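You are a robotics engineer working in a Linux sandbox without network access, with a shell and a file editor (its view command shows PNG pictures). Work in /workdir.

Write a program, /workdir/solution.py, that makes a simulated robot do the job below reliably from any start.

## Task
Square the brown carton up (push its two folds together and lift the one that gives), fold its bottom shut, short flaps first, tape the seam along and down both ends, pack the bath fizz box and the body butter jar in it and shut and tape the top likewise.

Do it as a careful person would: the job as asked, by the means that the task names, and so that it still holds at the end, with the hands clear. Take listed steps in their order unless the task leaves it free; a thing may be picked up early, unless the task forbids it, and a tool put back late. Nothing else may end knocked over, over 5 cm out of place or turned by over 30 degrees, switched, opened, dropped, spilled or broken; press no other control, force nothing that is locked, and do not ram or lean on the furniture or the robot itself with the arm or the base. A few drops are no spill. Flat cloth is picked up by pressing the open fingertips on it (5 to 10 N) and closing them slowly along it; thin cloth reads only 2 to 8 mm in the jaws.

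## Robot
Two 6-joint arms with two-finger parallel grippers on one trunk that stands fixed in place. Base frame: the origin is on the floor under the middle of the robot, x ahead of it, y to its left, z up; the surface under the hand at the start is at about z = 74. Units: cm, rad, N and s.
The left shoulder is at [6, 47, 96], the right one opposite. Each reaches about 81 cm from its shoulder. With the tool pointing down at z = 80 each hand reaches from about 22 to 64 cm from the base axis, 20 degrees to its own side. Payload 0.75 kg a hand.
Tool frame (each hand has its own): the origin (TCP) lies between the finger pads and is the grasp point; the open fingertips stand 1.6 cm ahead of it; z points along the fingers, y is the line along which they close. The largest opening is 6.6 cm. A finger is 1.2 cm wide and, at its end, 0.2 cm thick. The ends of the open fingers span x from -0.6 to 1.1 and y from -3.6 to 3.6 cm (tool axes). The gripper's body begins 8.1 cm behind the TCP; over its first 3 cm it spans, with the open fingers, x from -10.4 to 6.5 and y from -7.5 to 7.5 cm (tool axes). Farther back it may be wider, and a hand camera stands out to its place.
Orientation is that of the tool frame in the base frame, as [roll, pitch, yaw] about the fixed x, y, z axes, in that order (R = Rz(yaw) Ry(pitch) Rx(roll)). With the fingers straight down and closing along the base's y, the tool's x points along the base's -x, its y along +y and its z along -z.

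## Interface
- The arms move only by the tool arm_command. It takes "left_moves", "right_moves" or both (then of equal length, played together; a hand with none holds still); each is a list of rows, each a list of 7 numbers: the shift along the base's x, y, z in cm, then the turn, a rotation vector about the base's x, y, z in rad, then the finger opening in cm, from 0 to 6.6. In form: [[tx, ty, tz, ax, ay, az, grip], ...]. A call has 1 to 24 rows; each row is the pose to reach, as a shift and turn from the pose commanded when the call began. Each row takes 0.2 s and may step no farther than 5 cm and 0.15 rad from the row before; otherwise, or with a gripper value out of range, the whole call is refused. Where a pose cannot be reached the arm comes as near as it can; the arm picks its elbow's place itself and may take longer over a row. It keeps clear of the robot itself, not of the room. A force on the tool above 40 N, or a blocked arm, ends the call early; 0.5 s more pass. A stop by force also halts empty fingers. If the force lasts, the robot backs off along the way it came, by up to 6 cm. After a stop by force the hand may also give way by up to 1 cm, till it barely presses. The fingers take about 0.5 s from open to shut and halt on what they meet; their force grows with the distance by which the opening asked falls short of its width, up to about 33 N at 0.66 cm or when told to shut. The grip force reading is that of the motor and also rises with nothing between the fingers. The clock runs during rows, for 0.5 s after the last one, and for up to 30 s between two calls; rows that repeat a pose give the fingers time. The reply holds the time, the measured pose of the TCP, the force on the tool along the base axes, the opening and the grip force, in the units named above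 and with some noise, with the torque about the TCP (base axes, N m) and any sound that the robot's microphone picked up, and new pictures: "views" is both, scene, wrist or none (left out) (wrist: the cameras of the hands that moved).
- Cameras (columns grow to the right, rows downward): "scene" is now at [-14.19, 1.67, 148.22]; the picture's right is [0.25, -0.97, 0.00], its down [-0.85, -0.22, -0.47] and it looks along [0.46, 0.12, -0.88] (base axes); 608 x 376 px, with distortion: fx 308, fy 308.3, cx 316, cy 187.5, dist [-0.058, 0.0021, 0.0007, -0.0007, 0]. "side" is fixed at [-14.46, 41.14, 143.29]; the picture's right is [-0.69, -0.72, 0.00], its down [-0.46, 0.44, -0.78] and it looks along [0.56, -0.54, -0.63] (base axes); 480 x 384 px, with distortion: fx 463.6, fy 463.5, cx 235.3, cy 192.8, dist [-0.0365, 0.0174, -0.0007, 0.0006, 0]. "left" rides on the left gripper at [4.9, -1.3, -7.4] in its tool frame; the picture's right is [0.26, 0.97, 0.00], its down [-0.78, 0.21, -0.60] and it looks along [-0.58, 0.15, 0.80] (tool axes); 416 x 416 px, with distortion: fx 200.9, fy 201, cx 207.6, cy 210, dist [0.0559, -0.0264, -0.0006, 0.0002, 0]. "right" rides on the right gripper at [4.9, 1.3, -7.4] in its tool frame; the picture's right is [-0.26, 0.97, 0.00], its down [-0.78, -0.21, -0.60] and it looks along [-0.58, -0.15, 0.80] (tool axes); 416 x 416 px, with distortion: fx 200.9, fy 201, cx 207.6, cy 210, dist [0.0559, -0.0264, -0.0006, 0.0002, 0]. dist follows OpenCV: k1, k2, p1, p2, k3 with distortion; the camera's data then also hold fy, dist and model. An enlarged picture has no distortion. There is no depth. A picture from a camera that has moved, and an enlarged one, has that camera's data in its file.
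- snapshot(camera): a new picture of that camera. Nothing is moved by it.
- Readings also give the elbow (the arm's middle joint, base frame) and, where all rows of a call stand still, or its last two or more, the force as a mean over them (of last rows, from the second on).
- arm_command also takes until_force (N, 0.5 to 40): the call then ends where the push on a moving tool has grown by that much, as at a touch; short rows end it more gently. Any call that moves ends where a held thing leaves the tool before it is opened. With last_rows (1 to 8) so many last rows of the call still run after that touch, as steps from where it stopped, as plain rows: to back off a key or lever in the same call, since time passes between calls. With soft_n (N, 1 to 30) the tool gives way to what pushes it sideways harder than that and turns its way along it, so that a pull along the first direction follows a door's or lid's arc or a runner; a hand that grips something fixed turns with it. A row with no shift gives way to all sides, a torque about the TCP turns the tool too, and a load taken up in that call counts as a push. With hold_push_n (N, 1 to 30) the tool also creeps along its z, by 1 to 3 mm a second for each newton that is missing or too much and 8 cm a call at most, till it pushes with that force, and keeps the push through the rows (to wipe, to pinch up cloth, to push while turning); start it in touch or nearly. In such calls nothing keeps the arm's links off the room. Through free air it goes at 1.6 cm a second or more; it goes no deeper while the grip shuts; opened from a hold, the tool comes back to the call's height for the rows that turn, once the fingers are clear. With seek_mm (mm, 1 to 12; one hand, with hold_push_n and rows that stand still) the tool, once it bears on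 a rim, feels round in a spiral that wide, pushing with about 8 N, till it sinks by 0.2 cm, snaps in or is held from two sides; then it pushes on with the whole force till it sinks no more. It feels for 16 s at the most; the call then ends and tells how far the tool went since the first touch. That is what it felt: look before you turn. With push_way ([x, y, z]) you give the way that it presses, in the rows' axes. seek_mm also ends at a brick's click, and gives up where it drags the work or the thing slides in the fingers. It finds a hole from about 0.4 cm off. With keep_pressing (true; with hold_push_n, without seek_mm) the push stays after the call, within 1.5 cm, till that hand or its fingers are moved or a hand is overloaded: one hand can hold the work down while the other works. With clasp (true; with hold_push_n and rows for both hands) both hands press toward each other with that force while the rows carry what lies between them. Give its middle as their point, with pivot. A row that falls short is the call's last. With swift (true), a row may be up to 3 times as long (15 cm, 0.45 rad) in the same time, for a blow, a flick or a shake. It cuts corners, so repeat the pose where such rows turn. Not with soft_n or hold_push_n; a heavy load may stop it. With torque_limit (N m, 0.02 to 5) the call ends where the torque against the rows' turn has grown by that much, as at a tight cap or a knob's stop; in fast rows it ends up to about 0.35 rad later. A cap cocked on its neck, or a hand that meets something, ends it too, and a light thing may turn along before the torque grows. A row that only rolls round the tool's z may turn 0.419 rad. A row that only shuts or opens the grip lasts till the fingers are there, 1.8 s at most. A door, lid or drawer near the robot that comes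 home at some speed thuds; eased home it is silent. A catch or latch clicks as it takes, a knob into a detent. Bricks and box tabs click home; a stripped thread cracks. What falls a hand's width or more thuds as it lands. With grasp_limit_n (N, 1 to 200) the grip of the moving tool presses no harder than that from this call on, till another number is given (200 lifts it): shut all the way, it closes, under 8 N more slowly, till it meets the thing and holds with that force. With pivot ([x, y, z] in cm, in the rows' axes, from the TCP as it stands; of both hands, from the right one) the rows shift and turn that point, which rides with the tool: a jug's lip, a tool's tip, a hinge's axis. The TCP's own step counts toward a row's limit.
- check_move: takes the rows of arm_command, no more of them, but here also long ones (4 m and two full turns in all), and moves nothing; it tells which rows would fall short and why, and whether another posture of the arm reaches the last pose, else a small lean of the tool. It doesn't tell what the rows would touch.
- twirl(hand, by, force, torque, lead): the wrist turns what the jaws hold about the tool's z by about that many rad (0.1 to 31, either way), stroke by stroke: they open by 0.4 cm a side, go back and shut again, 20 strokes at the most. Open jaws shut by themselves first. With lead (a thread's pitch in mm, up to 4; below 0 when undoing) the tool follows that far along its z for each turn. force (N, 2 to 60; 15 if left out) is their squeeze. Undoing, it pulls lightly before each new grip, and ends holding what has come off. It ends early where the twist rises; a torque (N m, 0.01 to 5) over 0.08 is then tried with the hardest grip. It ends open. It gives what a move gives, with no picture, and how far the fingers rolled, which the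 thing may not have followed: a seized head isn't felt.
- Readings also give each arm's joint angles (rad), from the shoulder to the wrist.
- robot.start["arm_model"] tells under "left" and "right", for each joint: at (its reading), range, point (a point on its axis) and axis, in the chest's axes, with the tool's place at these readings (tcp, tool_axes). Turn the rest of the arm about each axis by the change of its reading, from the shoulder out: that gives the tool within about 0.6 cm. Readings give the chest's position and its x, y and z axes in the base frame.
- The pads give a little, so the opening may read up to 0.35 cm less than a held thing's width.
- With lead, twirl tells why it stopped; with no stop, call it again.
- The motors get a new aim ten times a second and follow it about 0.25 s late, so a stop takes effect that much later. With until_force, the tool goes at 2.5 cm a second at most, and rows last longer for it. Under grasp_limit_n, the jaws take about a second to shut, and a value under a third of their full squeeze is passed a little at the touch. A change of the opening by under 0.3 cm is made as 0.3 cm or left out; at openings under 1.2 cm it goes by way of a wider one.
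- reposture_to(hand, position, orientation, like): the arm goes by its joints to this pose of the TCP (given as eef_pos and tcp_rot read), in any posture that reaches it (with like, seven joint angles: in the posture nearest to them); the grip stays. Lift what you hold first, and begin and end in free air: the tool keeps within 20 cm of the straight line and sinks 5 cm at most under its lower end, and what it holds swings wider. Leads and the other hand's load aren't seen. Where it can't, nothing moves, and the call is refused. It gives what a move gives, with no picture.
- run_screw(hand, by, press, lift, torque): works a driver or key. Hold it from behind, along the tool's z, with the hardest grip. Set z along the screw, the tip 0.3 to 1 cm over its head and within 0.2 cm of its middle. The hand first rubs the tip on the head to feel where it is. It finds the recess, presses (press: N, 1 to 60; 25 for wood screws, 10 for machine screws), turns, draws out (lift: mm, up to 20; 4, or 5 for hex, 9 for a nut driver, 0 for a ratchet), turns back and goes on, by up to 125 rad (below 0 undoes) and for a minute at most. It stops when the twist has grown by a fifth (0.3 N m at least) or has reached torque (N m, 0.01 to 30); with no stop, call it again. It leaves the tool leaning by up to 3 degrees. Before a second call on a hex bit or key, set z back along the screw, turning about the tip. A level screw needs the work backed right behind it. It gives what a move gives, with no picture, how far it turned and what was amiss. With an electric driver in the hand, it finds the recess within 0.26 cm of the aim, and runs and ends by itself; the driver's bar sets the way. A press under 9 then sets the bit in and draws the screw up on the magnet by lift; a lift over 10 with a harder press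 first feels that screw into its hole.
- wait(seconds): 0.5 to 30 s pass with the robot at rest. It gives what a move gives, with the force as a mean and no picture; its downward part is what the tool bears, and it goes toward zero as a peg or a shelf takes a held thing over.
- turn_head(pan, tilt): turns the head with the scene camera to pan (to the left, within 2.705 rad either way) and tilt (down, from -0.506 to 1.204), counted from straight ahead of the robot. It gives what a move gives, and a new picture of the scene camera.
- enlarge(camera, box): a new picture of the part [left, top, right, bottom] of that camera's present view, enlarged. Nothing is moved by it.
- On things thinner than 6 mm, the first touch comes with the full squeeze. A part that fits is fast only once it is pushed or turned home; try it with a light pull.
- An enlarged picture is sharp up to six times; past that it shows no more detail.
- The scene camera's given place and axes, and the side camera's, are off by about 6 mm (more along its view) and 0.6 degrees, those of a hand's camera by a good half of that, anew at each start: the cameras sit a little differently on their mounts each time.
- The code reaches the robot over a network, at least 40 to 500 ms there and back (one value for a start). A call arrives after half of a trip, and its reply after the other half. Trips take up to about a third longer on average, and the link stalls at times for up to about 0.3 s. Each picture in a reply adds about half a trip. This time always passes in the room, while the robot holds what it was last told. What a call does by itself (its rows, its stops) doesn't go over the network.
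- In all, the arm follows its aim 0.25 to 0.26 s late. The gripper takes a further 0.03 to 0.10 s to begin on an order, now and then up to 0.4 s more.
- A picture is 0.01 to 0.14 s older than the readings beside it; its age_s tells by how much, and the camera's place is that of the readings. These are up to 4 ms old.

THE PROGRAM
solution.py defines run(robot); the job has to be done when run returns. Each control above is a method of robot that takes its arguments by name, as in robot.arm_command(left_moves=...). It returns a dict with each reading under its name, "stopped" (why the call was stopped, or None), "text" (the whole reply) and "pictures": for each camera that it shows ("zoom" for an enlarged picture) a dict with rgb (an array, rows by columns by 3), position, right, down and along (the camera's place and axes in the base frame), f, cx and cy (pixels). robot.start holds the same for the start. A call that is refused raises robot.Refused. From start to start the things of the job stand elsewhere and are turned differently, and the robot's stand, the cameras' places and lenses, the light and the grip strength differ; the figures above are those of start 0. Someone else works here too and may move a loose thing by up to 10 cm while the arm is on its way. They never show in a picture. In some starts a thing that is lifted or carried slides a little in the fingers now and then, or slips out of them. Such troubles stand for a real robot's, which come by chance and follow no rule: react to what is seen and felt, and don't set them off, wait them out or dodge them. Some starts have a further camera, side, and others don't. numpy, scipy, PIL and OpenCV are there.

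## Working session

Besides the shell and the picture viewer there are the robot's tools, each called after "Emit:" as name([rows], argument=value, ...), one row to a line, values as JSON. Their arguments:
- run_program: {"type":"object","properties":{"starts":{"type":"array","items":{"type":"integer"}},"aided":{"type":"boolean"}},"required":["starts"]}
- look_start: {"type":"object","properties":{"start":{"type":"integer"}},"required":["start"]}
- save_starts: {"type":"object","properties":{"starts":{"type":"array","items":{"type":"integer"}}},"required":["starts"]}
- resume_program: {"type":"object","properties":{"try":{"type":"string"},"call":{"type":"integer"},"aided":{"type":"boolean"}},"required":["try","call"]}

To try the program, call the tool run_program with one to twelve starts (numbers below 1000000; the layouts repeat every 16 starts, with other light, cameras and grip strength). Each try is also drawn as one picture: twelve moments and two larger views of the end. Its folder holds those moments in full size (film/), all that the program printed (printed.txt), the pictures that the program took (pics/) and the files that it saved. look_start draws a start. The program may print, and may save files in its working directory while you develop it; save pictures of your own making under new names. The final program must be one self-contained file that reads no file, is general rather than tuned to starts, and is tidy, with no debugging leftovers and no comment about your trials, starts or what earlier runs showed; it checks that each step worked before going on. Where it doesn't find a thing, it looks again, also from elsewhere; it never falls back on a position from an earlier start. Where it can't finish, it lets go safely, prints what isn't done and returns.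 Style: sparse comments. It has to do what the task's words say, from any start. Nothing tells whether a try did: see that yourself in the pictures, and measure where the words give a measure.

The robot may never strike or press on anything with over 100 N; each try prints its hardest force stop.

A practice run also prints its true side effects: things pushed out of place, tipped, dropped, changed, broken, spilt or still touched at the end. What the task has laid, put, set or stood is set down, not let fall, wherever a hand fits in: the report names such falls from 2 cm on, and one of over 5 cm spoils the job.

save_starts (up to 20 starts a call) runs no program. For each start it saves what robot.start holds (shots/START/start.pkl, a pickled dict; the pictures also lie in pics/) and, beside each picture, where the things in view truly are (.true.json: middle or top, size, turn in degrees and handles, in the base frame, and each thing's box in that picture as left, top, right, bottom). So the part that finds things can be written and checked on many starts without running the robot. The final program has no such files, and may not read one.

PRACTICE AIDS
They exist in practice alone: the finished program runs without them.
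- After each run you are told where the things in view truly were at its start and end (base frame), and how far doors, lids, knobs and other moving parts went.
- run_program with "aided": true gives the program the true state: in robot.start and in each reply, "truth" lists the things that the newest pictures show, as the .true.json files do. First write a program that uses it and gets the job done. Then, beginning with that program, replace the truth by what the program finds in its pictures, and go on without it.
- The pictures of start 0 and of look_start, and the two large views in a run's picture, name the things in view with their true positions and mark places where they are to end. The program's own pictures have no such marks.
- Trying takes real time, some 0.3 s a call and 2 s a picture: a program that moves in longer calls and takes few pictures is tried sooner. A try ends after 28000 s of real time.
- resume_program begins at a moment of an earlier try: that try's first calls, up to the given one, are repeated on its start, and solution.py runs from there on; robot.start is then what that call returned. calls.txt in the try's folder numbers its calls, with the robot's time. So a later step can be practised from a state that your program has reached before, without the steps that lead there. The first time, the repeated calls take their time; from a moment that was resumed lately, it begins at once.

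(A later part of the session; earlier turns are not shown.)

```bash
cd /workdir && ls -la . dev && wc -l dev/*.py && cat res.py && cat lg.sh tl.sh
```

```text
.:
total 108
drwxr-xr-x  7 agent agent  4096 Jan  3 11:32 .
drwxr-xr-x 22 root  root   4096 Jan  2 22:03 ..
drwxr-xr-x  2 agent agent  4096 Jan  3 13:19 dev
-rwxr-xr-x  1 agent agent   246 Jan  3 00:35 last.sh
-rwxr-xr-x  1 agent agent   228 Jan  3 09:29 lg.sh
-rw-r--r--  1 agent agent   626 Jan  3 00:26 mont.py
drwxr-xr-x  2 agent agent  4096 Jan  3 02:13 pics
-rwxr-xr-x  1 agent agent   720 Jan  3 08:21 res.py
drwxr-xr-x 98 agent agent  4096 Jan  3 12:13 runs
drwxr-xr-x 18 agent agent  4096 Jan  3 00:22 shots
-rw-r--r--  1 agent agent 60618 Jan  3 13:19 solution.py
drwxr-xr-x  3 agent agent  4096 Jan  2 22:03 start0
-rwxr-xr-x  1 agent agent   430 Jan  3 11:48 tl.sh

dev:
total 352
drwxr-xr-x 2 agent agent  4096 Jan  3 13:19 .
drwxr-xr-x 7 agent agent  4096 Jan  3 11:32 ..
-rw-r--r-- 1 agent agent  1342 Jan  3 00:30 an.py
-rw-r--r-- 1 agent agent  1450 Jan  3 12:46 col.py
-rw-r--r-- 1 agent agent 13275 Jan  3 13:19 core.py
-rw-r--r-- 1 agent agent  9010 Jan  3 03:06 core_old.py
-rw-r--r-- 1 agent agent  7253 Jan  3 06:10 dbg.py
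-rw-r--r-- 1 agent agent   963 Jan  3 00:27 e1.py
-rw-r--r-- 1 agent agent  5222 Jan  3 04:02 e10.py
-rw-r--r-- 1 agent agent  5095 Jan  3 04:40 e11.py
-rw-r--r-- 1 agent agent  1978 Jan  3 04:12 e12.py
-rw-r--r-- 1 agent agent  2430 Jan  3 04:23 e13.py
-rw-r--r-- 1 agent agent  4309 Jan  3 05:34 e14.py
-rw-r--r-- 1 agent agent  3931 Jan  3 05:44 e15.py
-rw-r--r-- 1 agent agent  4155 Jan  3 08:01 e16.py
-rw-r--r-- 1 agent agent  4098 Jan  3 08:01 e17.py
-rw-r--r-- 1 agent agent  6314 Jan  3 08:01 e18.py
-rw-r--r-- 1 agent agent  1789 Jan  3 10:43 e19.py
-rw-r--r-- 1 agent agent  1954 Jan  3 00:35 e2.py
-rw-r--r-- 1 agent agent  2102 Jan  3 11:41 e20.py
-rw-r--r-- 1 agent agent  1000 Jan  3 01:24 e3.py
-rw-r--r-- 1 agent agent  1836 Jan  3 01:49 e4.py
-rw-r--r-- 1 agent agent  3104 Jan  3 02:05 e5.py
-rw-r--r-- 1 agent agent  1641 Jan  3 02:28 e6.py
-rw-r--r-- 1 agent agent  1329 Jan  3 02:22 e7.py
-rw-r--r-- 1 agent agent  3069 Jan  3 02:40 e8.py
-rw-r--r-- 1 agent agent  4898 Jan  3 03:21 e9.py
-rw-r--r-- 1 agent agent  1481 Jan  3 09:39 fric.py
-rw-r--r-- 1 agent agent 10854 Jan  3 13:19 hooks.py
-rw-r--r-- 1 agent agent 33845 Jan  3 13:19 job.py
-rw-r--r-- 1 agent agent 26689 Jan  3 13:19 job_old.py
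-rw-r--r-- 1 agent agent  1343 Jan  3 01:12 kin.py
-rw-r--r-- 1 agent agent  1490 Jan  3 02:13 lay.py
-rw-r--r-- 1 agent agent  5318 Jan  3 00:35 lib0.py
-rw-r--r-- 1 agent agent  3213 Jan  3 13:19 mock.py
-rw-r--r-- 1 agent agent  1029 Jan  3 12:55 off.py
-rw-r--r-- 1 agent agent  2405 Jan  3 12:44 poses.py
-rw-r--r-- 1 agent agent   791 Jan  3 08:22 qmap.py
-rw-r--r-- 1 agent agent  1185 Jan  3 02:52 reach.py
-rw-r--r-- 1 agent agent  1212 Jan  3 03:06 reach2.py
-rw-r--r-- 1 agent agent  1023 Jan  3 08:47 stiff.py
-rw-r--r-- 1 agent agent  1187 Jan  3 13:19 stub.py
-rw-r--r-- 1 agent agent   710 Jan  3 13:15 t1.py
-rw-r--r-- 1 agent agent  1403 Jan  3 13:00 t2.py
-rw-r--r-- 1 agent agent  1725 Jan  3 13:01 t3.py
-rw-r--r-- 1 agent agent  1877 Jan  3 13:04 t4.py
-rw-r--r-- 1 agent agent  1040 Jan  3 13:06 t5.py
-rw-r--r-- 1 agent agent  3058 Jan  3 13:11 t6.py
-rw-r--r-- 1 agent agent  1111 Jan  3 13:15 t7.py
-rw-r--r-- 1 agent agent  1430 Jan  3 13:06 things.py
-rw-r--r-- 1 agent agent 18923 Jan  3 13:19 vision.py
-rw-r--r-- 1 agent agent  3060 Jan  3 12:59 vision0.py
-rw-r--r-- 1 agent agent  1351 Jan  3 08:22 x.py
-rw-r--r-- 1 agent agent  1950 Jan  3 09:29 x1.py
    25 dev/an.py
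    19 dev/col.py
   337 dev/core.py
   236 dev/core_old.py
   115 dev/dbg.py
    21 dev/e1.py
    88 dev/e10.py
    87 dev/e11.py
    42 dev/e12.py
    45 dev/e13.py
    64 dev/e14.py
    60 dev/e15.py
    61 dev/e16.py
    62 dev/e17.py
    83 dev/e18.py
    26 dev/e19.py
    31 dev/e2.py
    33 dev/e20.py
    17 dev/e3.py
    32 dev/e4.py
    53 dev/e5.py
    23 dev/e6.py
    19 dev/e7.py
    48 dev/e8.py
    85 dev/e9.py
    25 dev/fric.py
   158 dev/hooks.py
   725 dev/job.py
   575 dev/job_old.py
    24 dev/kin.py
    26 dev/lay.py
    99 dev/lib0.py
    45 dev/mock.py
    14 dev/off.py
    24 dev/poses.py
    13 dev/qmap.py
    18 dev/reach.py
    26 dev/reach2.py
    21 dev/stiff.py
    19 dev/stub.py
     6 dev/t1.py
    20 dev/t2.py
    31 dev/t3.py
    28 dev/t4.py
    14 dev/t5.py
    47 dev/t6.py
    15 dev/t7.py
    58 dev/things.py
   360 dev/vision.py
    58 dev/vision0.py
    19 dev/x.py
    30 dev/x1.py
  4210 total
#!/usr/bin/env python3
"""res.py FILES LAST [RUN STAGE] : builds solution.py, prints the call number to resume from"""
import sys,re,os,glob
src=''.join(open(f'/workdir/dev/{n}.py').read() for n in sys.argv[1].split(','))+f'\nLAST={sys.argv[2]}\n'
if len(sys.argv)>3:
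    run=sys.argv[3]; d=f'/workdir/runs/{run}'
    t=float(re.search(rf'CK {sys.argv[4]} (\S+)',open(d+'/log.txt').read()).group(1))
    L=[l.split() for l in open(d+'/calls.txt') if l[0].isdigit()]
    k=min((l for l in L if 'wait' in l),key=lambda l:abs(float(l[1])-t)); print('resume',run,'call',k)
    src+=f"\nCK={d+'/ck_'+sys.argv[4]+'.pkl'!r}\nSTAGE={sys.argv[4]}\n"
else: src+="\nCK=None\nSTAGE=-1\n"
open('/workdir/solution.py','w').write(src)
#!/bin/bash
# lg.sh RUN PATTERN [head N]
grep -E "$2" runs/$1/log.txt | sed -E 's/e1z=[-0-9.]* //; s/ t=[0-9]+//; s/-0\.0/0/g; s/^([a-z]{4})[a-z_]*:/\1:/; s/the force on the tool passed.*//' | cut -c1-${4:-170} | head -${3:-40}
#!/bin/bash
# tl.sh RUN : condensed tape log
sed -E 's/e1z=[-0-9.]* //; s/ t=[0-9]+//; s/-0\.0([, ])/0\1/g; s/ th=[0-9]+//; s/\| r [^ ]* /| /; s/c=//; s/,(85.9|78.5)//; s/o=2.2.(2[5-9]|3.) \|//; s/F\[90 90 90 90\] //; s/^\? //; s/ F=[^ ]*//; s/<module>:0 //; s/ y-?[0-9]+ \|//; s/ +roller / r /; s/heard=//; s/lean=/L/' runs/$1/log.txt | awk '/^>/{gsub(/[ ()]/,""); printf "%-15s", substr($0,2); next}{print}' | cut -c1-${2:-150}
```

```bash
cd /workdir && cat dev/core.py dev/things.py
```

```text
from contextlib import suppress
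from dataclasses import dataclass, replace

import cv2
import numpy as np
from scipy.optimize import least_squares
from scipy.spatial.transform import Rotation as Rot

HANDS = ('left', 'right')
X, Y, Z = np.eye(3)
TIP = 1.6
STIFFNESS = np.array([130, 300, 400, 45, 80, 30]) * 100


class Trouble(Exception):
    """A step that cannot be carried out."""


class Stopped(Trouble):
    """A move that ended on force."""


class Dropped(Trouble):
    """A held thing has left the fingers."""


def vec(*v):
    return np.array(v, float)


def unit(v):
    v = np.asarray(v, float)
    return v / np.linalg.norm(v)


def expm(w):
    return cv2.Rodrigues(np.asarray(w, float))[0]


def logm(R):
    return Rot.from_matrix(R).as_rotvec()


def turn(axis, deg):
    return expm(unit(axis) * np.radians(deg))


def heading(deg):
    return turn(Z, deg) @ X


def frame(z, x=None, y=None):
    z = unit(z)
    if x is None:
        x = np.cross(y, z)
    x = unit(x - z * (x @ z))
    return np.column_stack([x, np.cross(z, x), z])


DOWN = frame(-Z, y=Y)


def about_y(a):
    return expm(Y * a)


def about_z(a):
    return expm(Z * a)


class Arm:
    """Kinematics of one arm, and the lag that friction gives its joints."""

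    def __init__(self, start, side):
        model = start['arm_model'][side]
        self.used = [i for i, a in enumerate(model['axis']) if np.any(a)]
        points = np.array(model['point'])[self.used] + start['chest position']
        self.limits = np.array(model['range'])[self.used]
        self.shoulder = points[1]
        self.upper = np.linalg.norm(points[2] - points[1])
        self.fore = np.linalg.norm(points[4] - points[2])
        self.hand = np.linalg.norm(vec(*model['tcp']) + start['chest position'] - points[4])
        rise = (points[2] - points[1])[2] / self.upper
        self.crook = np.arccos(rise) - model['at'][self.used[1]]
        self.sense = np.sign(model['axis'][0][2])
        self.grip = start[side + '_opening']
        self.trim = np.zeros((2, 6))
        self.load = None

    def links(self, q):
        """Elbow, wrist, and the tool's position and orientation."""
        s = self.sense
        base = about_z(s * q[0])
        fore = base @ about_y(q[1] + q[2])
        R = fore @ about_z(s * q[3]) @ about_y(q[4]) @ about_z(s * q[5])
        elbow = self.shoulder + self.upper * (base @ about_y(q[1] + self.crook))[:, 2]
        wrist = elbow + self.fore * fore[:, 2]
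        return elbow, wrist, wrist + self.hand * R[:, 2], R

    def fk(self, q):
        return self.links(q)[2:]

    def ik(self, p, R, bend=1, roll=0.0):
        """Joints with the wrist bent the given way, or None. The last one may stop a little short."""
        w = p - self.hand * R[:, 2] - self.shoulder
        d, a, b = np.linalg.norm(w), self.upper, self.fore
        if not 10 < d < a + b - 0.5:
            return None
        aim, drop = np.arctan2(w[1], w[0]), np.arccos(w[2] / d)
        q2 = drop - np.arccos((a * a + d * d - b * b) / (2 * a * d)) - self.crook
        pitch = drop + np.arccos((b * b + d * d - a * a) / (2 * b * d))
        M = (about_z(aim) @ about_y(pitch)).T @ R
        s = self.sense
        q = vec(s * aim, q2, pitch - q2, s * np.arctan2(bend * M[1, 2], bend * M[0, 2]),
                bend * np.arccos(np.clip(M[2, 2], -1, 1)), s * np.arctan2(bend * M[2, 1], -bend * M[2, 0]))
        limit = self.limits[5, 1] - 0.05
        q[5] = np.clip(min((k for k in q[5] + 2 * np.pi * np.arange(-1, 2) if abs(k) < limit + 0.35),
                           key=lambda k: abs(k - roll)), -limit, limit)
        return q if self.slack(q) > 0.04 else None

    def within(self, p, R, grip):
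        """Draws a pose that is a little too far away back toward the shoulder."""
        back = unit(self.shoulder + self.hand * R[:, 2] - p)
        for d in np.arange(0, 4, 0.25):
            if self.nearest(p + (d - 0.25) * back, R, self.q) is not None:
                return p + d * back, R, grip
        return p, R, grip

    def slack(self, q):
        return min((q - self.limits[:, 0]).min(), (self.limits[:, 1] - q).min())

    def nearest(self, p, R, q):
        found = [s for s in (self.ik(p, R, 1, q[5]), self.ik(p, R, -1, q[5])) if s is not None]
        return min(found, key=lambda s: np.abs(s - q).max(), default=None)

    def sag(self, q):
        """How far the joints give under what the hand carries."""
        if not self.load:
            return 0
        weight, point = self.load
        heights = np.array([p[2] + R[2] @ point for p, R in map(self.fk, q + np.eye(7, 6) / 1e4)])
        return 1e4 * (heights[:6] - heights[6]) * weight / STIFFNESS

    def lag_band(self, q):
        reach = np.hypot(*(self.links(q)[1] - self.shoulder)[:2])
        return vec((-4, 1, -3, -6, -5, -6), (3, 8 + 0.8 * reach, 17, 3, 6, 4)) / 1e3 + self.trim


class Rig:
    """Cartesian moves of both arms, with their friction made up for."""

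    def __init__(self, robot):
        self.robot = robot
        self.read = robot.start
        self.heard = ''
        self.cams = dict(robot.start.get('pictures') or {})
        self.arm = {h: Arm(robot.start, h) for h in HANDS}
        for h in HANDS:
            self.sync(h)

    def pos(self, h):
        return vec(*self.read[h + '_eef_pos'])

    def rot(self, h):
        return Rot.from_euler('xyz', self.read[h + '_tcp_rot']).as_matrix()

    def tip(self, h):
        return self.pos(h) + TIP * self.rot(h)[:, 2]

    def joints(self, h):
        return np.array(self.read[h + '_joint angles'])[self.arm[h].used]

    def force(self, h):
        return vec(*self.read[h + '_force'])

    def opening(self, h):
        return self.read[h + '_opening']

    def lag(self, h):
        return self.pos(h) - self.arm[h].p

    def take(self, reply):
        if 'left_eef_pos' in reply:
            self.read = reply
        self.cams.update(reply.get('pictures') or {})
        self.heard += str(reply.get('heard') or '')
        return reply

    def sync(self, h):
        """After a stop the arm holds where it is."""
        a = self.arm[h]
        a.q = self.joints(h)
        a.off = np.mean(a.lag_band(a.q), axis=0)
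        a.p, a.R = a.fk(a.q)
        a.sent = a.fk(a.q - a.off + a.sag(a.q))

    def repose(self, h, q=None):
        """Goes to these joints by the robot's own means; the commanded pose is then known."""
        a = self.arm[h]
        q = self.joints(h) if q is None else q
        p, R = a.fk(q)
        like = np.zeros(7)
        like[a.used] = q
        self.take(self.robot.reposture_to(hand=h, position=p.tolist(), like=like.tolist(),
                                          orientation=Rot.from_matrix(R).as_euler('xyz').tolist()))
        self.sync(h)
        a.sent, a.off = (p, R), a.q - q

    def stretch(self, start, aim, speed, spin, free):
        """Joints, row by row: along a straight line, or (`free`) by the joints."""
        ends = {h: self.arm[h].fk(q) for h, q in start.items()}
        swing = {h: logm(aim[h][1] @ ends[h][1].T) for h in start}

        def joints(h, k, near):
            a, (p, R) = self.arm[h], ends[h]
            if free:
                q = a.ik(*aim[h][:2], np.sign(start[h][4]), start[h][5])
                q = None if q is None else start[h] + (q - start[h]) * k
            else:
                q = a.nearest(p + (aim[h][0] - p) * k, expm(swing[h] * k) @ R, near)
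            if q is None:
                raise Trouble(f'the {h} hand cannot reach {np.round(aim[h][0])}')
            return q

        n = max(max(np.linalg.norm(aim[h][0] - ends[h][0]) / speed,
                    np.linalg.norm(swing[h]) / spin) for h in start)
        n = max(1, int(np.ceil(n / 0.2 - 1e-3)))
        rows, done, todo = [start], 0.0, [k / n for k in range(n, 0, -1)]
        while todo:
            row = {h: joints(h, todo[-1], rows[-1][h]) for h in start}
            if max(np.abs(row[h] - rows[-1][h]).max() for h in start) < 0.22:
                rows.append(row)
                done = todo.pop()
            elif todo[-1] - done > 0.002:
                todo.append((done + todo[-1]) / 2)
            else:
                raise Trouble('a wrist would have to flip over')
        return rows[1:]

    def plan(self, paths, speed, spin, free):
        """Rows of (aim, joints, lag, pose to send, grip) for each hand."""
        rows = {h: [] for h in paths}
        last = {h: (self.arm[h].p, self.arm[h].R, self.arm[h].grip) for h in paths}
        q, off = ({h: getattr(self.arm[h], key) for h in paths} for key in ('q', 'off'))
        for step in zip(*paths.values()):
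            last = {h: self.arm[h].within(*(old if new is None else new for new, old in zip(s, last[h])))
                    for h, s in zip(paths, step)}
            for row in self.stretch(dict(q), last, speed, spin, free):
                for h, new in row.items():
                    a = self.arm[h]
                    low, high = a.lag_band(new)
                    off[h] = np.clip(off[h] - 6 * (new - q[h]), np.minimum(low, off[h]), np.maximum(high, off[h]))
                    q[h] = new
                    rows[h].append((a.fk(new), new, off[h], a.fk(new - off[h] + a.sag(new)), last[h][2]))
        return rows

    def move(self, paths, speed=14.0, spin=0.55, free=False, **options):
        """Follows lists of (position, orientation, grip), None for 'as it is'. False if stopped."""
        for h in paths if free else ():
            self.arm[h].trim[:] = 0
        rows = self.plan(paths, min(speed, 20), min(spin, 0.65), free)
        sent = {h: self.arm[h].sent for h in rows}
        ready = []
        for step in zip(*rows.values()):
            step = dict(zip(rows, step))
            swing = {h: logm(r[3][1] @ sent[h][1].T) for h, r in step.items()}
            n = int(max(max(np.linalg.norm(r[3][0] - sent[h][0]) / 4.9, np.linalg.norm(swing[h]) / 0.148)
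                        for h, r in step.items())) + 1
            for k in range(1, n + 1):
                ready.append({h: (*r[:3], (sent[h][0] + (r[3][0] - sent[h][0]) * k / n,
                                           expm(swing[h] * k / n) @ sent[h][1]), *r[4:])
                              for h, r in step.items()})
            sent = {h: r[3] for h, r in step.items()}
        for i in range(0, len(ready), 24):
            part = ready[i:i + 24]
            moves = {h + '_moves': [[*(r[h][3][0] - self.arm[h].sent[0]).tolist(),
                                     *logm(r[h][3][1] @ self.arm[h].sent[1].T).tolist(),
                                     float(np.clip(r[h][4], 0, 6.6))] for r in part] for h in rows}
            reply = self.take(self.robot.arm_command(**moves, **options))
            for h, r in part[-1].items():
                a = self.arm[h]
                (a.p, a.R), a.q, a.off, a.sent, a.grip = r
            short = [h for h in rows if any(k.startswith(h + ' hand out of reach') for k in reply)]
            if reply['stopped'] or short:
                for h in rows if reply['stopped'] else short:
                    self.sync(h)
                return False
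        return True

    def swing(self, poses, bend, **options):
        """Goes by the joints to poses with the wrists bent the given way."""
        before, after = {}, {}
        for h, (p, R, grip) in poses.items():
            a = self.arm[h]
            q = a.ik(p, R, bend)
            if q is None:
                raise Trouble(f'the {h} hand cannot reach {np.round(p)}')
            if a.q[4] * bend < 0:
                ways = np.clip((bend * vec(-0.3, 0.3) - a.q[4]) / (q[4] - a.q[4]), 0, 1)
                near, after[h] = (a.q + (q - a.q) * k for k in ways)
                before[h] = [(*a.fk(near), grip)]
        if before:
            self.move(before, free=True, **options)
        for h, q in after.items():
            self.repose(h, q)
        return self.move({h: [pose] for h, pose in poses.items()}, free=True, **options)

    def go(self, h, p=None, R=None, grip=None, **options):
        return self.move({h: [(p, R, grip)]}, **options)

    def shift(self, h, d, **options):
        return self.go(h, self.arm[h].p + d, **options)

    def settle(self, *hands):
        """In free air: takes up what the hands are still off their aims."""
        for h in hands:
            a = self.arm[h]
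            now = self.joints(h)
            band, lag = a.lag_band(now), a.off + now - a.q
            for edge, out in enumerate((-1, 1)):
                beyond = out * (lag - band[edge])
                a.trim[edge] += out * np.where(beyond > 0, beyond, beyond / 2 * (out * (a.off - band[edge]) > -1e-4))
            a.q, a.off = now, lag
        self.move({h: [(None, None, None)] for h in hands})


def project(cam, points):
    d = np.asarray(points, float) - cam['position']
    depth = np.maximum(d @ cam['along'], 1)
    x, y = d @ cam['right'] / depth, d @ cam['down'] / depth
    if 'dist' in cam:
        k1, k2, p1, p2, k3 = cam['dist']
        r2 = np.minimum(x * x + y * y, 2)
        s = 1 + k1 * r2 + k2 * r2 ** 2 + k3 * r2 ** 3
        x, y = (x * s + 2 * p1 * x * y + p2 * (r2 + 2 * x * x),
                y * s + p1 * (r2 + 2 * y * y) + 2 * p2 * x * y)
    return np.stack([cam['cx'] + cam['f'] * x, cam['cy'] + cam.get('fy', cam['f']) * y], -1)


TABLE = 74.0
SIDE = {'left': 1, 'right': -1}
LYING, BOTTOM_UP, TOP_UP = 0, 90, 270
ROLLER, GRIP, HELD_AT = vec(23.5, -3.4, 0), vec(5, 0, 0.2), vec(3.7, 0, -0.4)
TIPPED = turn(X, 180) @ turn(Y, 52)


def wrap(deg, period=360):
    return (deg + period / 2) % period - period / 2


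def bearing(v):
    return np.degrees(np.arctan2(v[1], v[0]))


@dataclass
class Flat:
    """The flat carton; yaw points from the short panel on top to the long one."""
    mid: np.ndarray
    yaw: float


@dataclass
class Carton:
    """The opened carton. Flaps are the upper left, right, far and near one; 90 is shut."""
    mid: np.ndarray
    yaw: float
    roll: float
    skew: float = 0.0
    flaps: tuple = (0, 0, 0, 0)

    @property
    def U(self):
        return heading(self.yaw)

    @property
    def V(self):
        return heading(self.yaw + 90)

    def at(self, u, v, h):
        """A point along, across and above the middle of the rim."""
        return self.mid + u * self.U + v * self.V + (h + (15.8 if self.roll == BOTTOM_UP else 8.4)) * Z


@dataclass
class Good:
    """A thing to pack: the middle of its top, the heading of its length, and its height."""
    top: np.ndarray
    yaw: float
    height: float


def swept(angle, r, off):
    """Inward and upward place of a point r along a flap and `off` outside it."""
    a = np.radians(angle)
    return r * np.sin(a) - off * np.cos(a), r * np.cos(a) + off * np.sin(a)
```

```bash
cd /workdir && sed -n 1,380p dev/job.py
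```

```text
PARK = {('left', 1): (vec(28, 20, 107), DOWN, 6.6),
        ('right', 1): (vec(28, -29, 107), turn(X, 15) @ DOWN, 6.6),
        ('right', -1): (vec(28, -29, 107), frame(turn(X, 20) @ -Z, x=X), 6.6)}
ASIDE = (vec(30, -50, 106), *PARK['right', -1][1:])
SWING, LYING_AT = vec(39, -44, 109), vec(34.5, -7, TABLE)
FAST = dict(speed=20, spin=0.65)


def tip_at(p, R, grip=None):
    return p - TIP * R[:, 2], R, grip


def raised(pose, by):
    return pose[0] + by * Z, *pose[1:]


def inward(h, yaw, tilt):
    """A hand that leans away from the middle, with its small camera outside."""
    return turn(Z, yaw) @ frame(turn(X, -SIDE[h] * tilt) @ -Z, x=SIDE[h] * Y)


def leaning(way, tilt):
    return frame(way * np.sin(np.radians(tilt)) - Z * np.cos(np.radians(tilt)), x=-way)


def on_long_flap(c, h, angle, tilt, r=5.6, off=0.4, u=0.0):
    side = SIDE[h]
    inside, up = swept(angle, r, off)
    return tip_at(c.at(u, side * (7.7 - inside), 0.4 + up), frame(turn(c.U, -side * tilt) @ -Z, x=-side * c.V), 0)


def astride(c, angle, tilt, opening, r=5.7, ahead=0.0):
    """The right fingers about the right flap; the outer one is `ahead` of its face."""
    inside, up = swept(angle, r, 0.18 - ahead)
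    R = frame(turn(c.U, tilt) @ -Z, x=-c.U)
    return tip_at(c.at(7.3, inside - 7.7, 0.4 + up) + R[:, 1] * opening / 2, R, opening)


def on_end(c, h, u, v, up, opening=6.6, lean=26):
    """Fingers spread along the carton, with the one nearer to the robot at u, v, up."""
    side = SIDE[h]
    M = turn(c.U, -13 if h == 'left' else 24) @ turn(c.V, -side * lean)
    return tip_at(c.at(u, v, up) + M @ c.U * opening / 2, frame(M @ -Z, x=M @ c.V * -side), opening)


def on_far_flap(c, angle):
    """In the end the second finger stands behind the far wall, where it keeps the carton from sliding."""
    inside, up = swept(angle, np.interp(angle, (30, 100), (5.9, 4.6)), 0.3)
    inside += np.interp(angle, (0, 15, 45, 75), (0, 0.8, 0.8, 0))
    return on_end(c, 'right', 10.68 - inside, -0.5, up, np.interp(angle, (15, 60), (1, 5.6)),
                  np.interp(angle, (0, 60), (12, 25)))


def on_near_flap(c, angle):
    inside, up = swept(angle, 5.9, 0.3)
    return on_end(c, 'left', inside - 10.68, np.interp(angle, (40, 90), (-0.3, 2.3)), up)


def on_last_flap(c, angle, r=None):
    """The open left hand ends with a fingertip on each long flap."""
    inside, up = swept(angle, r or np.interp(angle, (-50, 30, 90), (6.2, 5.6, 4.3)), 0.3)
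    M = turn(c.U, -np.interp(angle, (-60, 0, 75), (32, 20, 0))) @ turn(c.V, -np.interp(angle, (0, 80), (0, 30)))
    return tip_at(c.at(-6.5, 7.7 - inside, 0.4 + up) - 3.3 * M @ c.V, frame(M @ -Z, x=M @ -c.U), 6.6)


def seen(what, found):
    if found is None:
        raise Trouble(f'the {what} is not to be seen')
    return found


def check_unmoved(before, now):
    if np.linalg.norm(now.mid - before.mid) > 1.5 or abs(wrap(now.yaw - before.yaw)) > 6:
        raise Trouble('the carton has been moved')


class Job:
    """Each step starts from a new look, so that it can be tried again."""

    def __init__(self, robot):
        self.rig = Rig(robot)
        self.eyes = Eyes(self.rig)
        self.flat = self.carton = self.span = None
        self.gun = self.gun_place = self.held = self.picked_at = None
        self.goods = {}
        self.pinned = False

    def both(self, *steps, **options):
        rig = self.rig
        rig.move({h: [step[h] for step in steps] for h in steps[0]}, **options)
        stopped = rig.read['stopped']
        for h in HANDS:
            if rig.arm[h].load and rig.read[h + '_gripper_force'] < 4:
                self.pause(1.5)
            if rig.arm[h].load and rig.opening(h) < 1:
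                rig.arm[h].load = None
                raise Dropped(f'the {h} hand has lost what it held')
        if stopped:
            raise Stopped(stopped)

    def path(self, h, *poses, **options):
        self.both(*[{h: pose} for pose in poses], **options)

    def fly(self, poses):
        """Through free air; an arm that ends far off has lost its commanded pose."""
        for _ in range(2):
            self.both(poses, free=True, **FAST)
            lost = [h for h in poses if np.linalg.norm(self.rig.lag(h)) > 1.2]
            if not lost:
                return
            for h in lost:
                self.rig.repose(h)

    def pause(self, seconds):
        self.rig.take(self.rig.robot.wait(seconds=seconds))

    def park(self, *hands):
        self.fly({h: PARK[h, np.sign(self.rig.arm[h].q[4])] for h in hands or HANDS})

    def retreat(self, *hands):
        """Draws empty hands back along their fingers and parks them; a hand that holds something only rises."""
        rig = self.rig
        for h in hands:
            loaded = rig.arm[h].load
            back = rig.pos(h) - (0 if loaded else 4) * rig.rot(h)[:, 2]
            grip = 0 if loaded else max(rig.opening(h) + 1, 3)
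            with suppress(Trouble):
                rig.move({h: [(rig.pos(h), None, grip), (back, None, None)]}, speed=5, grasp_limit_n=12 if loaded and h == 'left' else 200)
                rig.go(h, vec(*back[:2], max(back[2], 112 if loaded and h == 'right' else 103)), speed=10)
        for h in hands:
            if not rig.arm[h].load:
                rig.repose(h)
                rig.swing({h: PARK[h, 1]}, 1, **FAST)
        self.pinned &= 'left' not in hands

    def persist(self, step, hands):
        for tries_left in (3, 2, 1, 0):
            try:
                return step()
            except Trouble:
                if not tries_left:
                    raise
                self.retreat(*hands)

    def pinch(self, across):
        """How far the two hands are held apart against their aims."""
        return (self.rig.lag('left') - self.rig.lag('right')) @ across

    def squeeze(self, hands, across, first, last, force):
        """Brings the hands together step by step; the gap at which they press, or None."""
        for gap in np.arange(first, last, -0.2):
            self.both(hands(gap), speed=2)
            pinch = self.pinch(across)
            if pinch > force / 10 or pinch > 0.3 and (self.rig.force('left') - self.rig.force('right')) @ across > 2 * force:
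                return gap

    def touch_down(self, hands):
        """The heights, as they are read, at which the fingertips meet the table."""
        rig, height, floor = self.rig, dict.fromkeys(HANDS, 1.5), {}
        while len(floor) < 2:
            before = {h: rig.tip(h)[2] for h in HANDS if h not in floor}
            for h in before:
                height[h] -= 0.2
            self.both(hands(height), speed=2)
            for h, z in before.items():
                pressing = rig.lag(h)[2] > 0.2 or rig.force(h)[2] > 12
                if pressing and z - rig.tip(h)[2] < 0.07 or rig.force(h)[2] > 18 or height[h] < -1.5:
                    floor[h] = rig.tip(h)[2] - TABLE
        return floor

    def look(self, flaps=None, loose=(0, 0, 0, 0)):
        guess = replace(self.carton, flaps=flaps or self.carton.flaps)
        self.carton = seen('carton', self.eyes.carton(guess, loose))
        return self.carton

    def look_flat(self):
        self.flat = seen('flat carton', self.eyes.flat(self.flat))
        return self.flat

    def look_for(self, name):
        good = self.eyes.good(name, self.goods.get(name))
        if good is None:
            self.fly({'left': (vec(26, 40, 110), DOWN, 6.6)})
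            good = self.eyes.good(name)
            self.park('left')
        self.goods[name] = seen(name, good)
        return good

    def survey(self):
        for h in HANDS:
            self.rig.repose(h)
        self.rig.swing({'right': ASIDE}, -1, **FAST)
        self.park('left')
        self.eyes.calibrate()
        box, jar = self.look_for('box'), self.look_for('jar')
        p, R = self.gun = self.gun_place = seen('tape gun', self.eyes.gun())
        goods = min(jar.top[1] - 2.9, box.top[1] - np.abs(heading(box.yaw))[:2] @ (2.4, 6.3))
        self.span = (p + R @ vec(12.9, 2.6, 0))[1] + 5.4, goods

    def drag(self, flat, goal, angle):
        """Slides and turns the flat carton under two fingertips."""
        across = heading(90 - angle / 2)
        reach = 1 / np.max(np.abs(turn(Z, -flat.yaw) @ across)[:2] / (13, 8.5))

        def hands(k, z):
            mid, arm = flat.mid + (goal - flat.mid) * k, turn(Z, angle * k) @ across * reach
            return {h: tip_at(mid + s * arm + z * Z, inward(h, 0, 22), 0) for h, s in SIDE.items()}

        self.fly(hands(0, 12))
        self.both(hands(0, 2.5))
        check_unmoved(flat, self.look_flat())
        self.flat = Flat(goal, flat.yaw + angle)
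        press = dict(hold_push_n=4, push_way=[0, 0, -1])
        self.both(*[hands(0, 2.5)] * 10, **press)
        self.both(*[hands(k, 2.5) for k in np.linspace(0, 1, 7)[1:]], speed=7, **press)
        self.both(hands(1, 6), speed=6)
        for h in HANDS:
            self.rig.repose(h)
        self.both(hands(1, 14), speed=20)
        self.park()

    def arrange(self):
        """Brings the flat carton between the hands, with a fold toward each."""
        right, left = self.span
        low, high = right + 22.5, left - 30
        goal = vec(34, min(max(low, -10), high) if low < high else (low + high) / 2, TABLE)
        middle = vec(38.5, (left + right) / 2, TABLE)
        for _ in range(6):
            flat = self.look_flat()
            angle = wrap(-90 - flat.yaw)
            if abs(angle) < 7 and np.all(np.abs(flat.mid - goal)[:2] < (3, 1.5)):
                return flat
            if abs(angle) > 35 and np.linalg.norm(flat.mid - middle) > 3:
                self.drag(flat, middle, 0)
            else:
                self.drag(flat, goal if abs(angle) < 110 else middle, np.clip(angle, -100, 100))
        raise Trouble('the flat carton does not slide into place')

    def lift_fold(self, flat, rise):
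        """Pushes the folds together, level with their creases, and lifts the right one. True if it gave."""
        rig, yaw = self.rig, flat.yaw + 90
        V = heading(yaw + 90)

        def folds(y, height, up=0.0):
            return {h: tip_at(flat.mid + SIDE[h] * y * V + (height[h] + up * (h == 'right')) * Z, inward(h, yaw, 22), 0)
                    for h in HANDS}

        def apart():
            return np.linalg.norm(rig.tip('left') - rig.tip('right'))

        high, low = dict.fromkeys(HANDS, 12), dict.fromkeys(HANDS, 1.75)
        self.fly(folds(20.2, high))
        self.both(folds(20.2, {h: 4 for h in HANDS}))
        check_unmoved(flat, self.look_flat())
        self.both(folds(20.2, low))
        rig.settle(*HANDS)
        floor = self.touch_down(lambda height: folds(20.2, height))
        self.both(folds(19.9, {h: z + 0.4 for h, z in floor.items()}, 0.3), folds(19.2, floor, rise), speed=2)
        pushed = y = self.squeeze(lambda y: folds(y, floor, rise), V, 18.6, 16.3, 20)
        if pushed:
            flat_span, pinch = apart(), self.pinch(V)
            for up, share in ((1.5, 1), (3, 1), (4.3, 0.9), (5.4, 0.8), (6.4, 0.7), (7.2, 0.6)):
                y -= np.clip((pinch * share - self.pinch(V)) / 2, 0, 0.5) + up / 50
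                self.both(folds(y, floor, rise + up), speed=2.5)
            if 0.55 < flat_span - apart() < 2.8:
                return True
            self.both(folds(pushed + 0.4, floor, rise + 0.5), speed=3)
        self.both(folds(20, low), folds(20, high), speed=8)
        self.park()
        return False

    def bend_square(self, flat):
        """Carries the two folds on till the carton is past square, and lays it on a short wall."""
        rig, yaw = self.rig, flat.yaw + 90
        U, V = heading(yaw), heading(yaw + 90)

        def folds(corner, rise, k=1.0, under=1.0, inside=0.1):
            slopes = rise, corner - rise
            tilts = np.interp(rise, (10, 65), (22, 40)), np.interp(rise, (25, 65, 76), (22, 38, 50))
            foot = (flat.mid - 3 * V) * (1 - k) + (LYING_AT + 7.5 * V) * k
            poses = {}
            for (h, side), wall, slope, tilt in zip(SIDE.items(), (21, 15), slopes, tilts):
                fold = foot + turn(U, side * slope) @ V * side * wall + side * V * (corner / 400 - inside)
                R = inward(h, yaw, tilt)
                below = turn(U, -side * min(tilt, 90 - slope)) @ -Z * under
                poses[h] = tip_at(fold + below + 0.6 * R[:, 0], R, 0)
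            return poses

        off = {h: rig.pos(h) - pose[0] for h, pose in folds(29, 0, 0, 0, 0).items()}

        def carry(*state):
            self.both({h: (p + off[h], R, 0) for h, (p, R, _) in folds(*state).items()}, speed=5)
            for h in HANDS:
                if rig.force(h)[2] > 15:
                    off[h] += 0.7 * rig.lag(h)[2] * Z

        for corner in (37, 46, 56, 68, 80, 92, 104, 114, 122, 127, 130, 133, 136, 139, 142):
            carry(corner, np.interp(corner, (29, 60, 135), (0, 20, 67)), np.interp(corner, (45, 114), (0, 1)),
                  np.interp(corner, (29, 56, 92, 122), (0, 0.5, 0.8, 1.6)), np.interp(corner, (35, 60), (0.4, 0.1)))
            if corner > 120 and self.pinch(V) > 0.6:
                break
        self.pause(20)
        for corner, rise in ((124, 69), (114, 72), (106, 76), (100, 80), (95, 84)):
            carry(corner, rise, 1, np.interp(corner, (95, 114), (0.8, 1.6)))
        left, right = (rig.arm[h].p for h in HANDS)
        self.both({'left': (left + V, None, None), 'right': (right - 4 * V, None, None)}, speed=3)
        self.both({'left': (left + 9 * V + 8 * Z, None, None), 'right': (right - 9 * V + 22 * Z, None, None)}, speed=20)
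        self.park()

    def square_up(self):
        for rise in (0.4, 0.25, 0.55, 0.4, 0.1, 0.3):
            self.carton = self.carton and self.eyes.carton(self.carton)
            if self.carton:
                return
            flat = self.arrange()
            if self.lift_fold(flat, rise):
                self.carton = Carton(LYING_AT, flat.yaw + 90, LYING, 5)
                self.bend_square(flat)
        raise Trouble('the carton does not open')

    def roll_over(self, first, goal, grasp, thumb, lean, force):
        """Clasps the long walls and turns the carton to the goal; a shut hand serves as a pivot."""
        self.park()
        rig, start = self.rig, self.look()
        angle = goal.roll - first
        outline = np.array([(u, 0, z) for u in (-11.9 if first == LYING else -4.5, 11.9) for z in (-10.85, 10.85)])

        def hands(share, lift, gap, end=goal):
            k = 1 if start.roll == goal.roll else share
            A = turn(Z, start.yaw + (end.yaw - start.yaw) * share)
            Q = A @ turn(Y, first + angle * k)
            mid = start.mid + (end.mid - start.mid) * share + (lift - (outline @ Q[2]).min()) * Z + Q @ grasp
            poses = {}
            for h in HANDS:
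                pivot = h == 'left' and angle > 90
                x = -Z if pivot else A @ turn(Y, thumb + angle * k) @ Z
                out, t = SIDE[h] * A @ Y, np.radians(np.interp(k, (0, 0.1, 0.85, 1), lean[h]))
                wall = out * (7.87 + gap + 0.6 * abs(np.sin(t))) - SIDE[h] * np.radians(end.skew) * 7.5 * A @ X
                poses[h] = tip_at(mid + wall, frame(x * np.sin(t) - out * np.cos(t), x=x), 0 if pivot else 6.6)
            return poses

        rig.swing(hands(0, 14, 7), -1, **FAST)
        check_unmoved(start, self.look())
        self.both(hands(0, 0, 3.5))
        rig.settle(*HANDS)
        self.both(hands(0, 0, 1.2), speed=4)
        gap = self.squeeze(lambda gap: hands(0, 0, gap), start.V, 0.4, -3, force)
        if gap is None:
            raise Trouble('the carton is not between the hands')
        self.both(hands(0, 3, gap), speed=4)
        for ks in np.linspace(0, 1, angle // 10 + 1)[1:].reshape(-1, 3):
            self.both(*[hands(k, np.interp(k, (0.8, 1), (3, 1.3)), gap) for k in ks], speed=8)
        self.carton = end = goal
        for lift in np.arange(0.7, -2 if first == LYING else 0, -0.4):
            self.both(hands(1, lift, gap), speed=3)
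            if max(rig.lag(h)[2] for h in HANDS) > 0.05:
                break
        for _ in range(4):
            c = self.look()
            if abs(c.skew) < 1.8 and np.linalg.norm(c.mid - goal.mid) < 0.8 and abs(c.yaw - goal.yaw) < 3:
                break
            new = Carton(end.mid + np.clip(goal.mid - c.mid, -3, 3), end.yaw + np.clip(goal.yaw - c.yaw, -6, 6),
                         goal.roll, end.skew - c.skew)
            self.both(hands(1, lift + 0.6, gap, end), hands(1, lift + 0.6, gap, new), hands(1, lift, gap, new), speed=2.5)
            end = new
        self.both(hands(1, lift, 3, end), speed=3)
        self.both(hands(1, 16, 7, end), speed=20)
        rig.swing({h: PARK[h, 1] for h in HANDS}, 1, **FAST)
        c = self.look()
        if abs(c.skew) > 5 or np.linalg.norm(c.mid - goal.mid) > 3 or abs(c.yaw - goal.yaw) > 8:
            raise Trouble('the carton does not stand square in its place')

    def stand_up(self):
        goal = Carton(vec(32.5, -6, TABLE), -14, BOTTOM_UP)
        self.carton = self.eyes.carton(self.carton) or self.eyes.carton(goal)
        if self.carton is None:
            self.square_up()
        self.roll_over(LYING, goal, vec(-2, 0, 3.5), 90, {'left': (0, 0, 0, 0), 'right': (0, 0, 0, 0)}, 14)
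```

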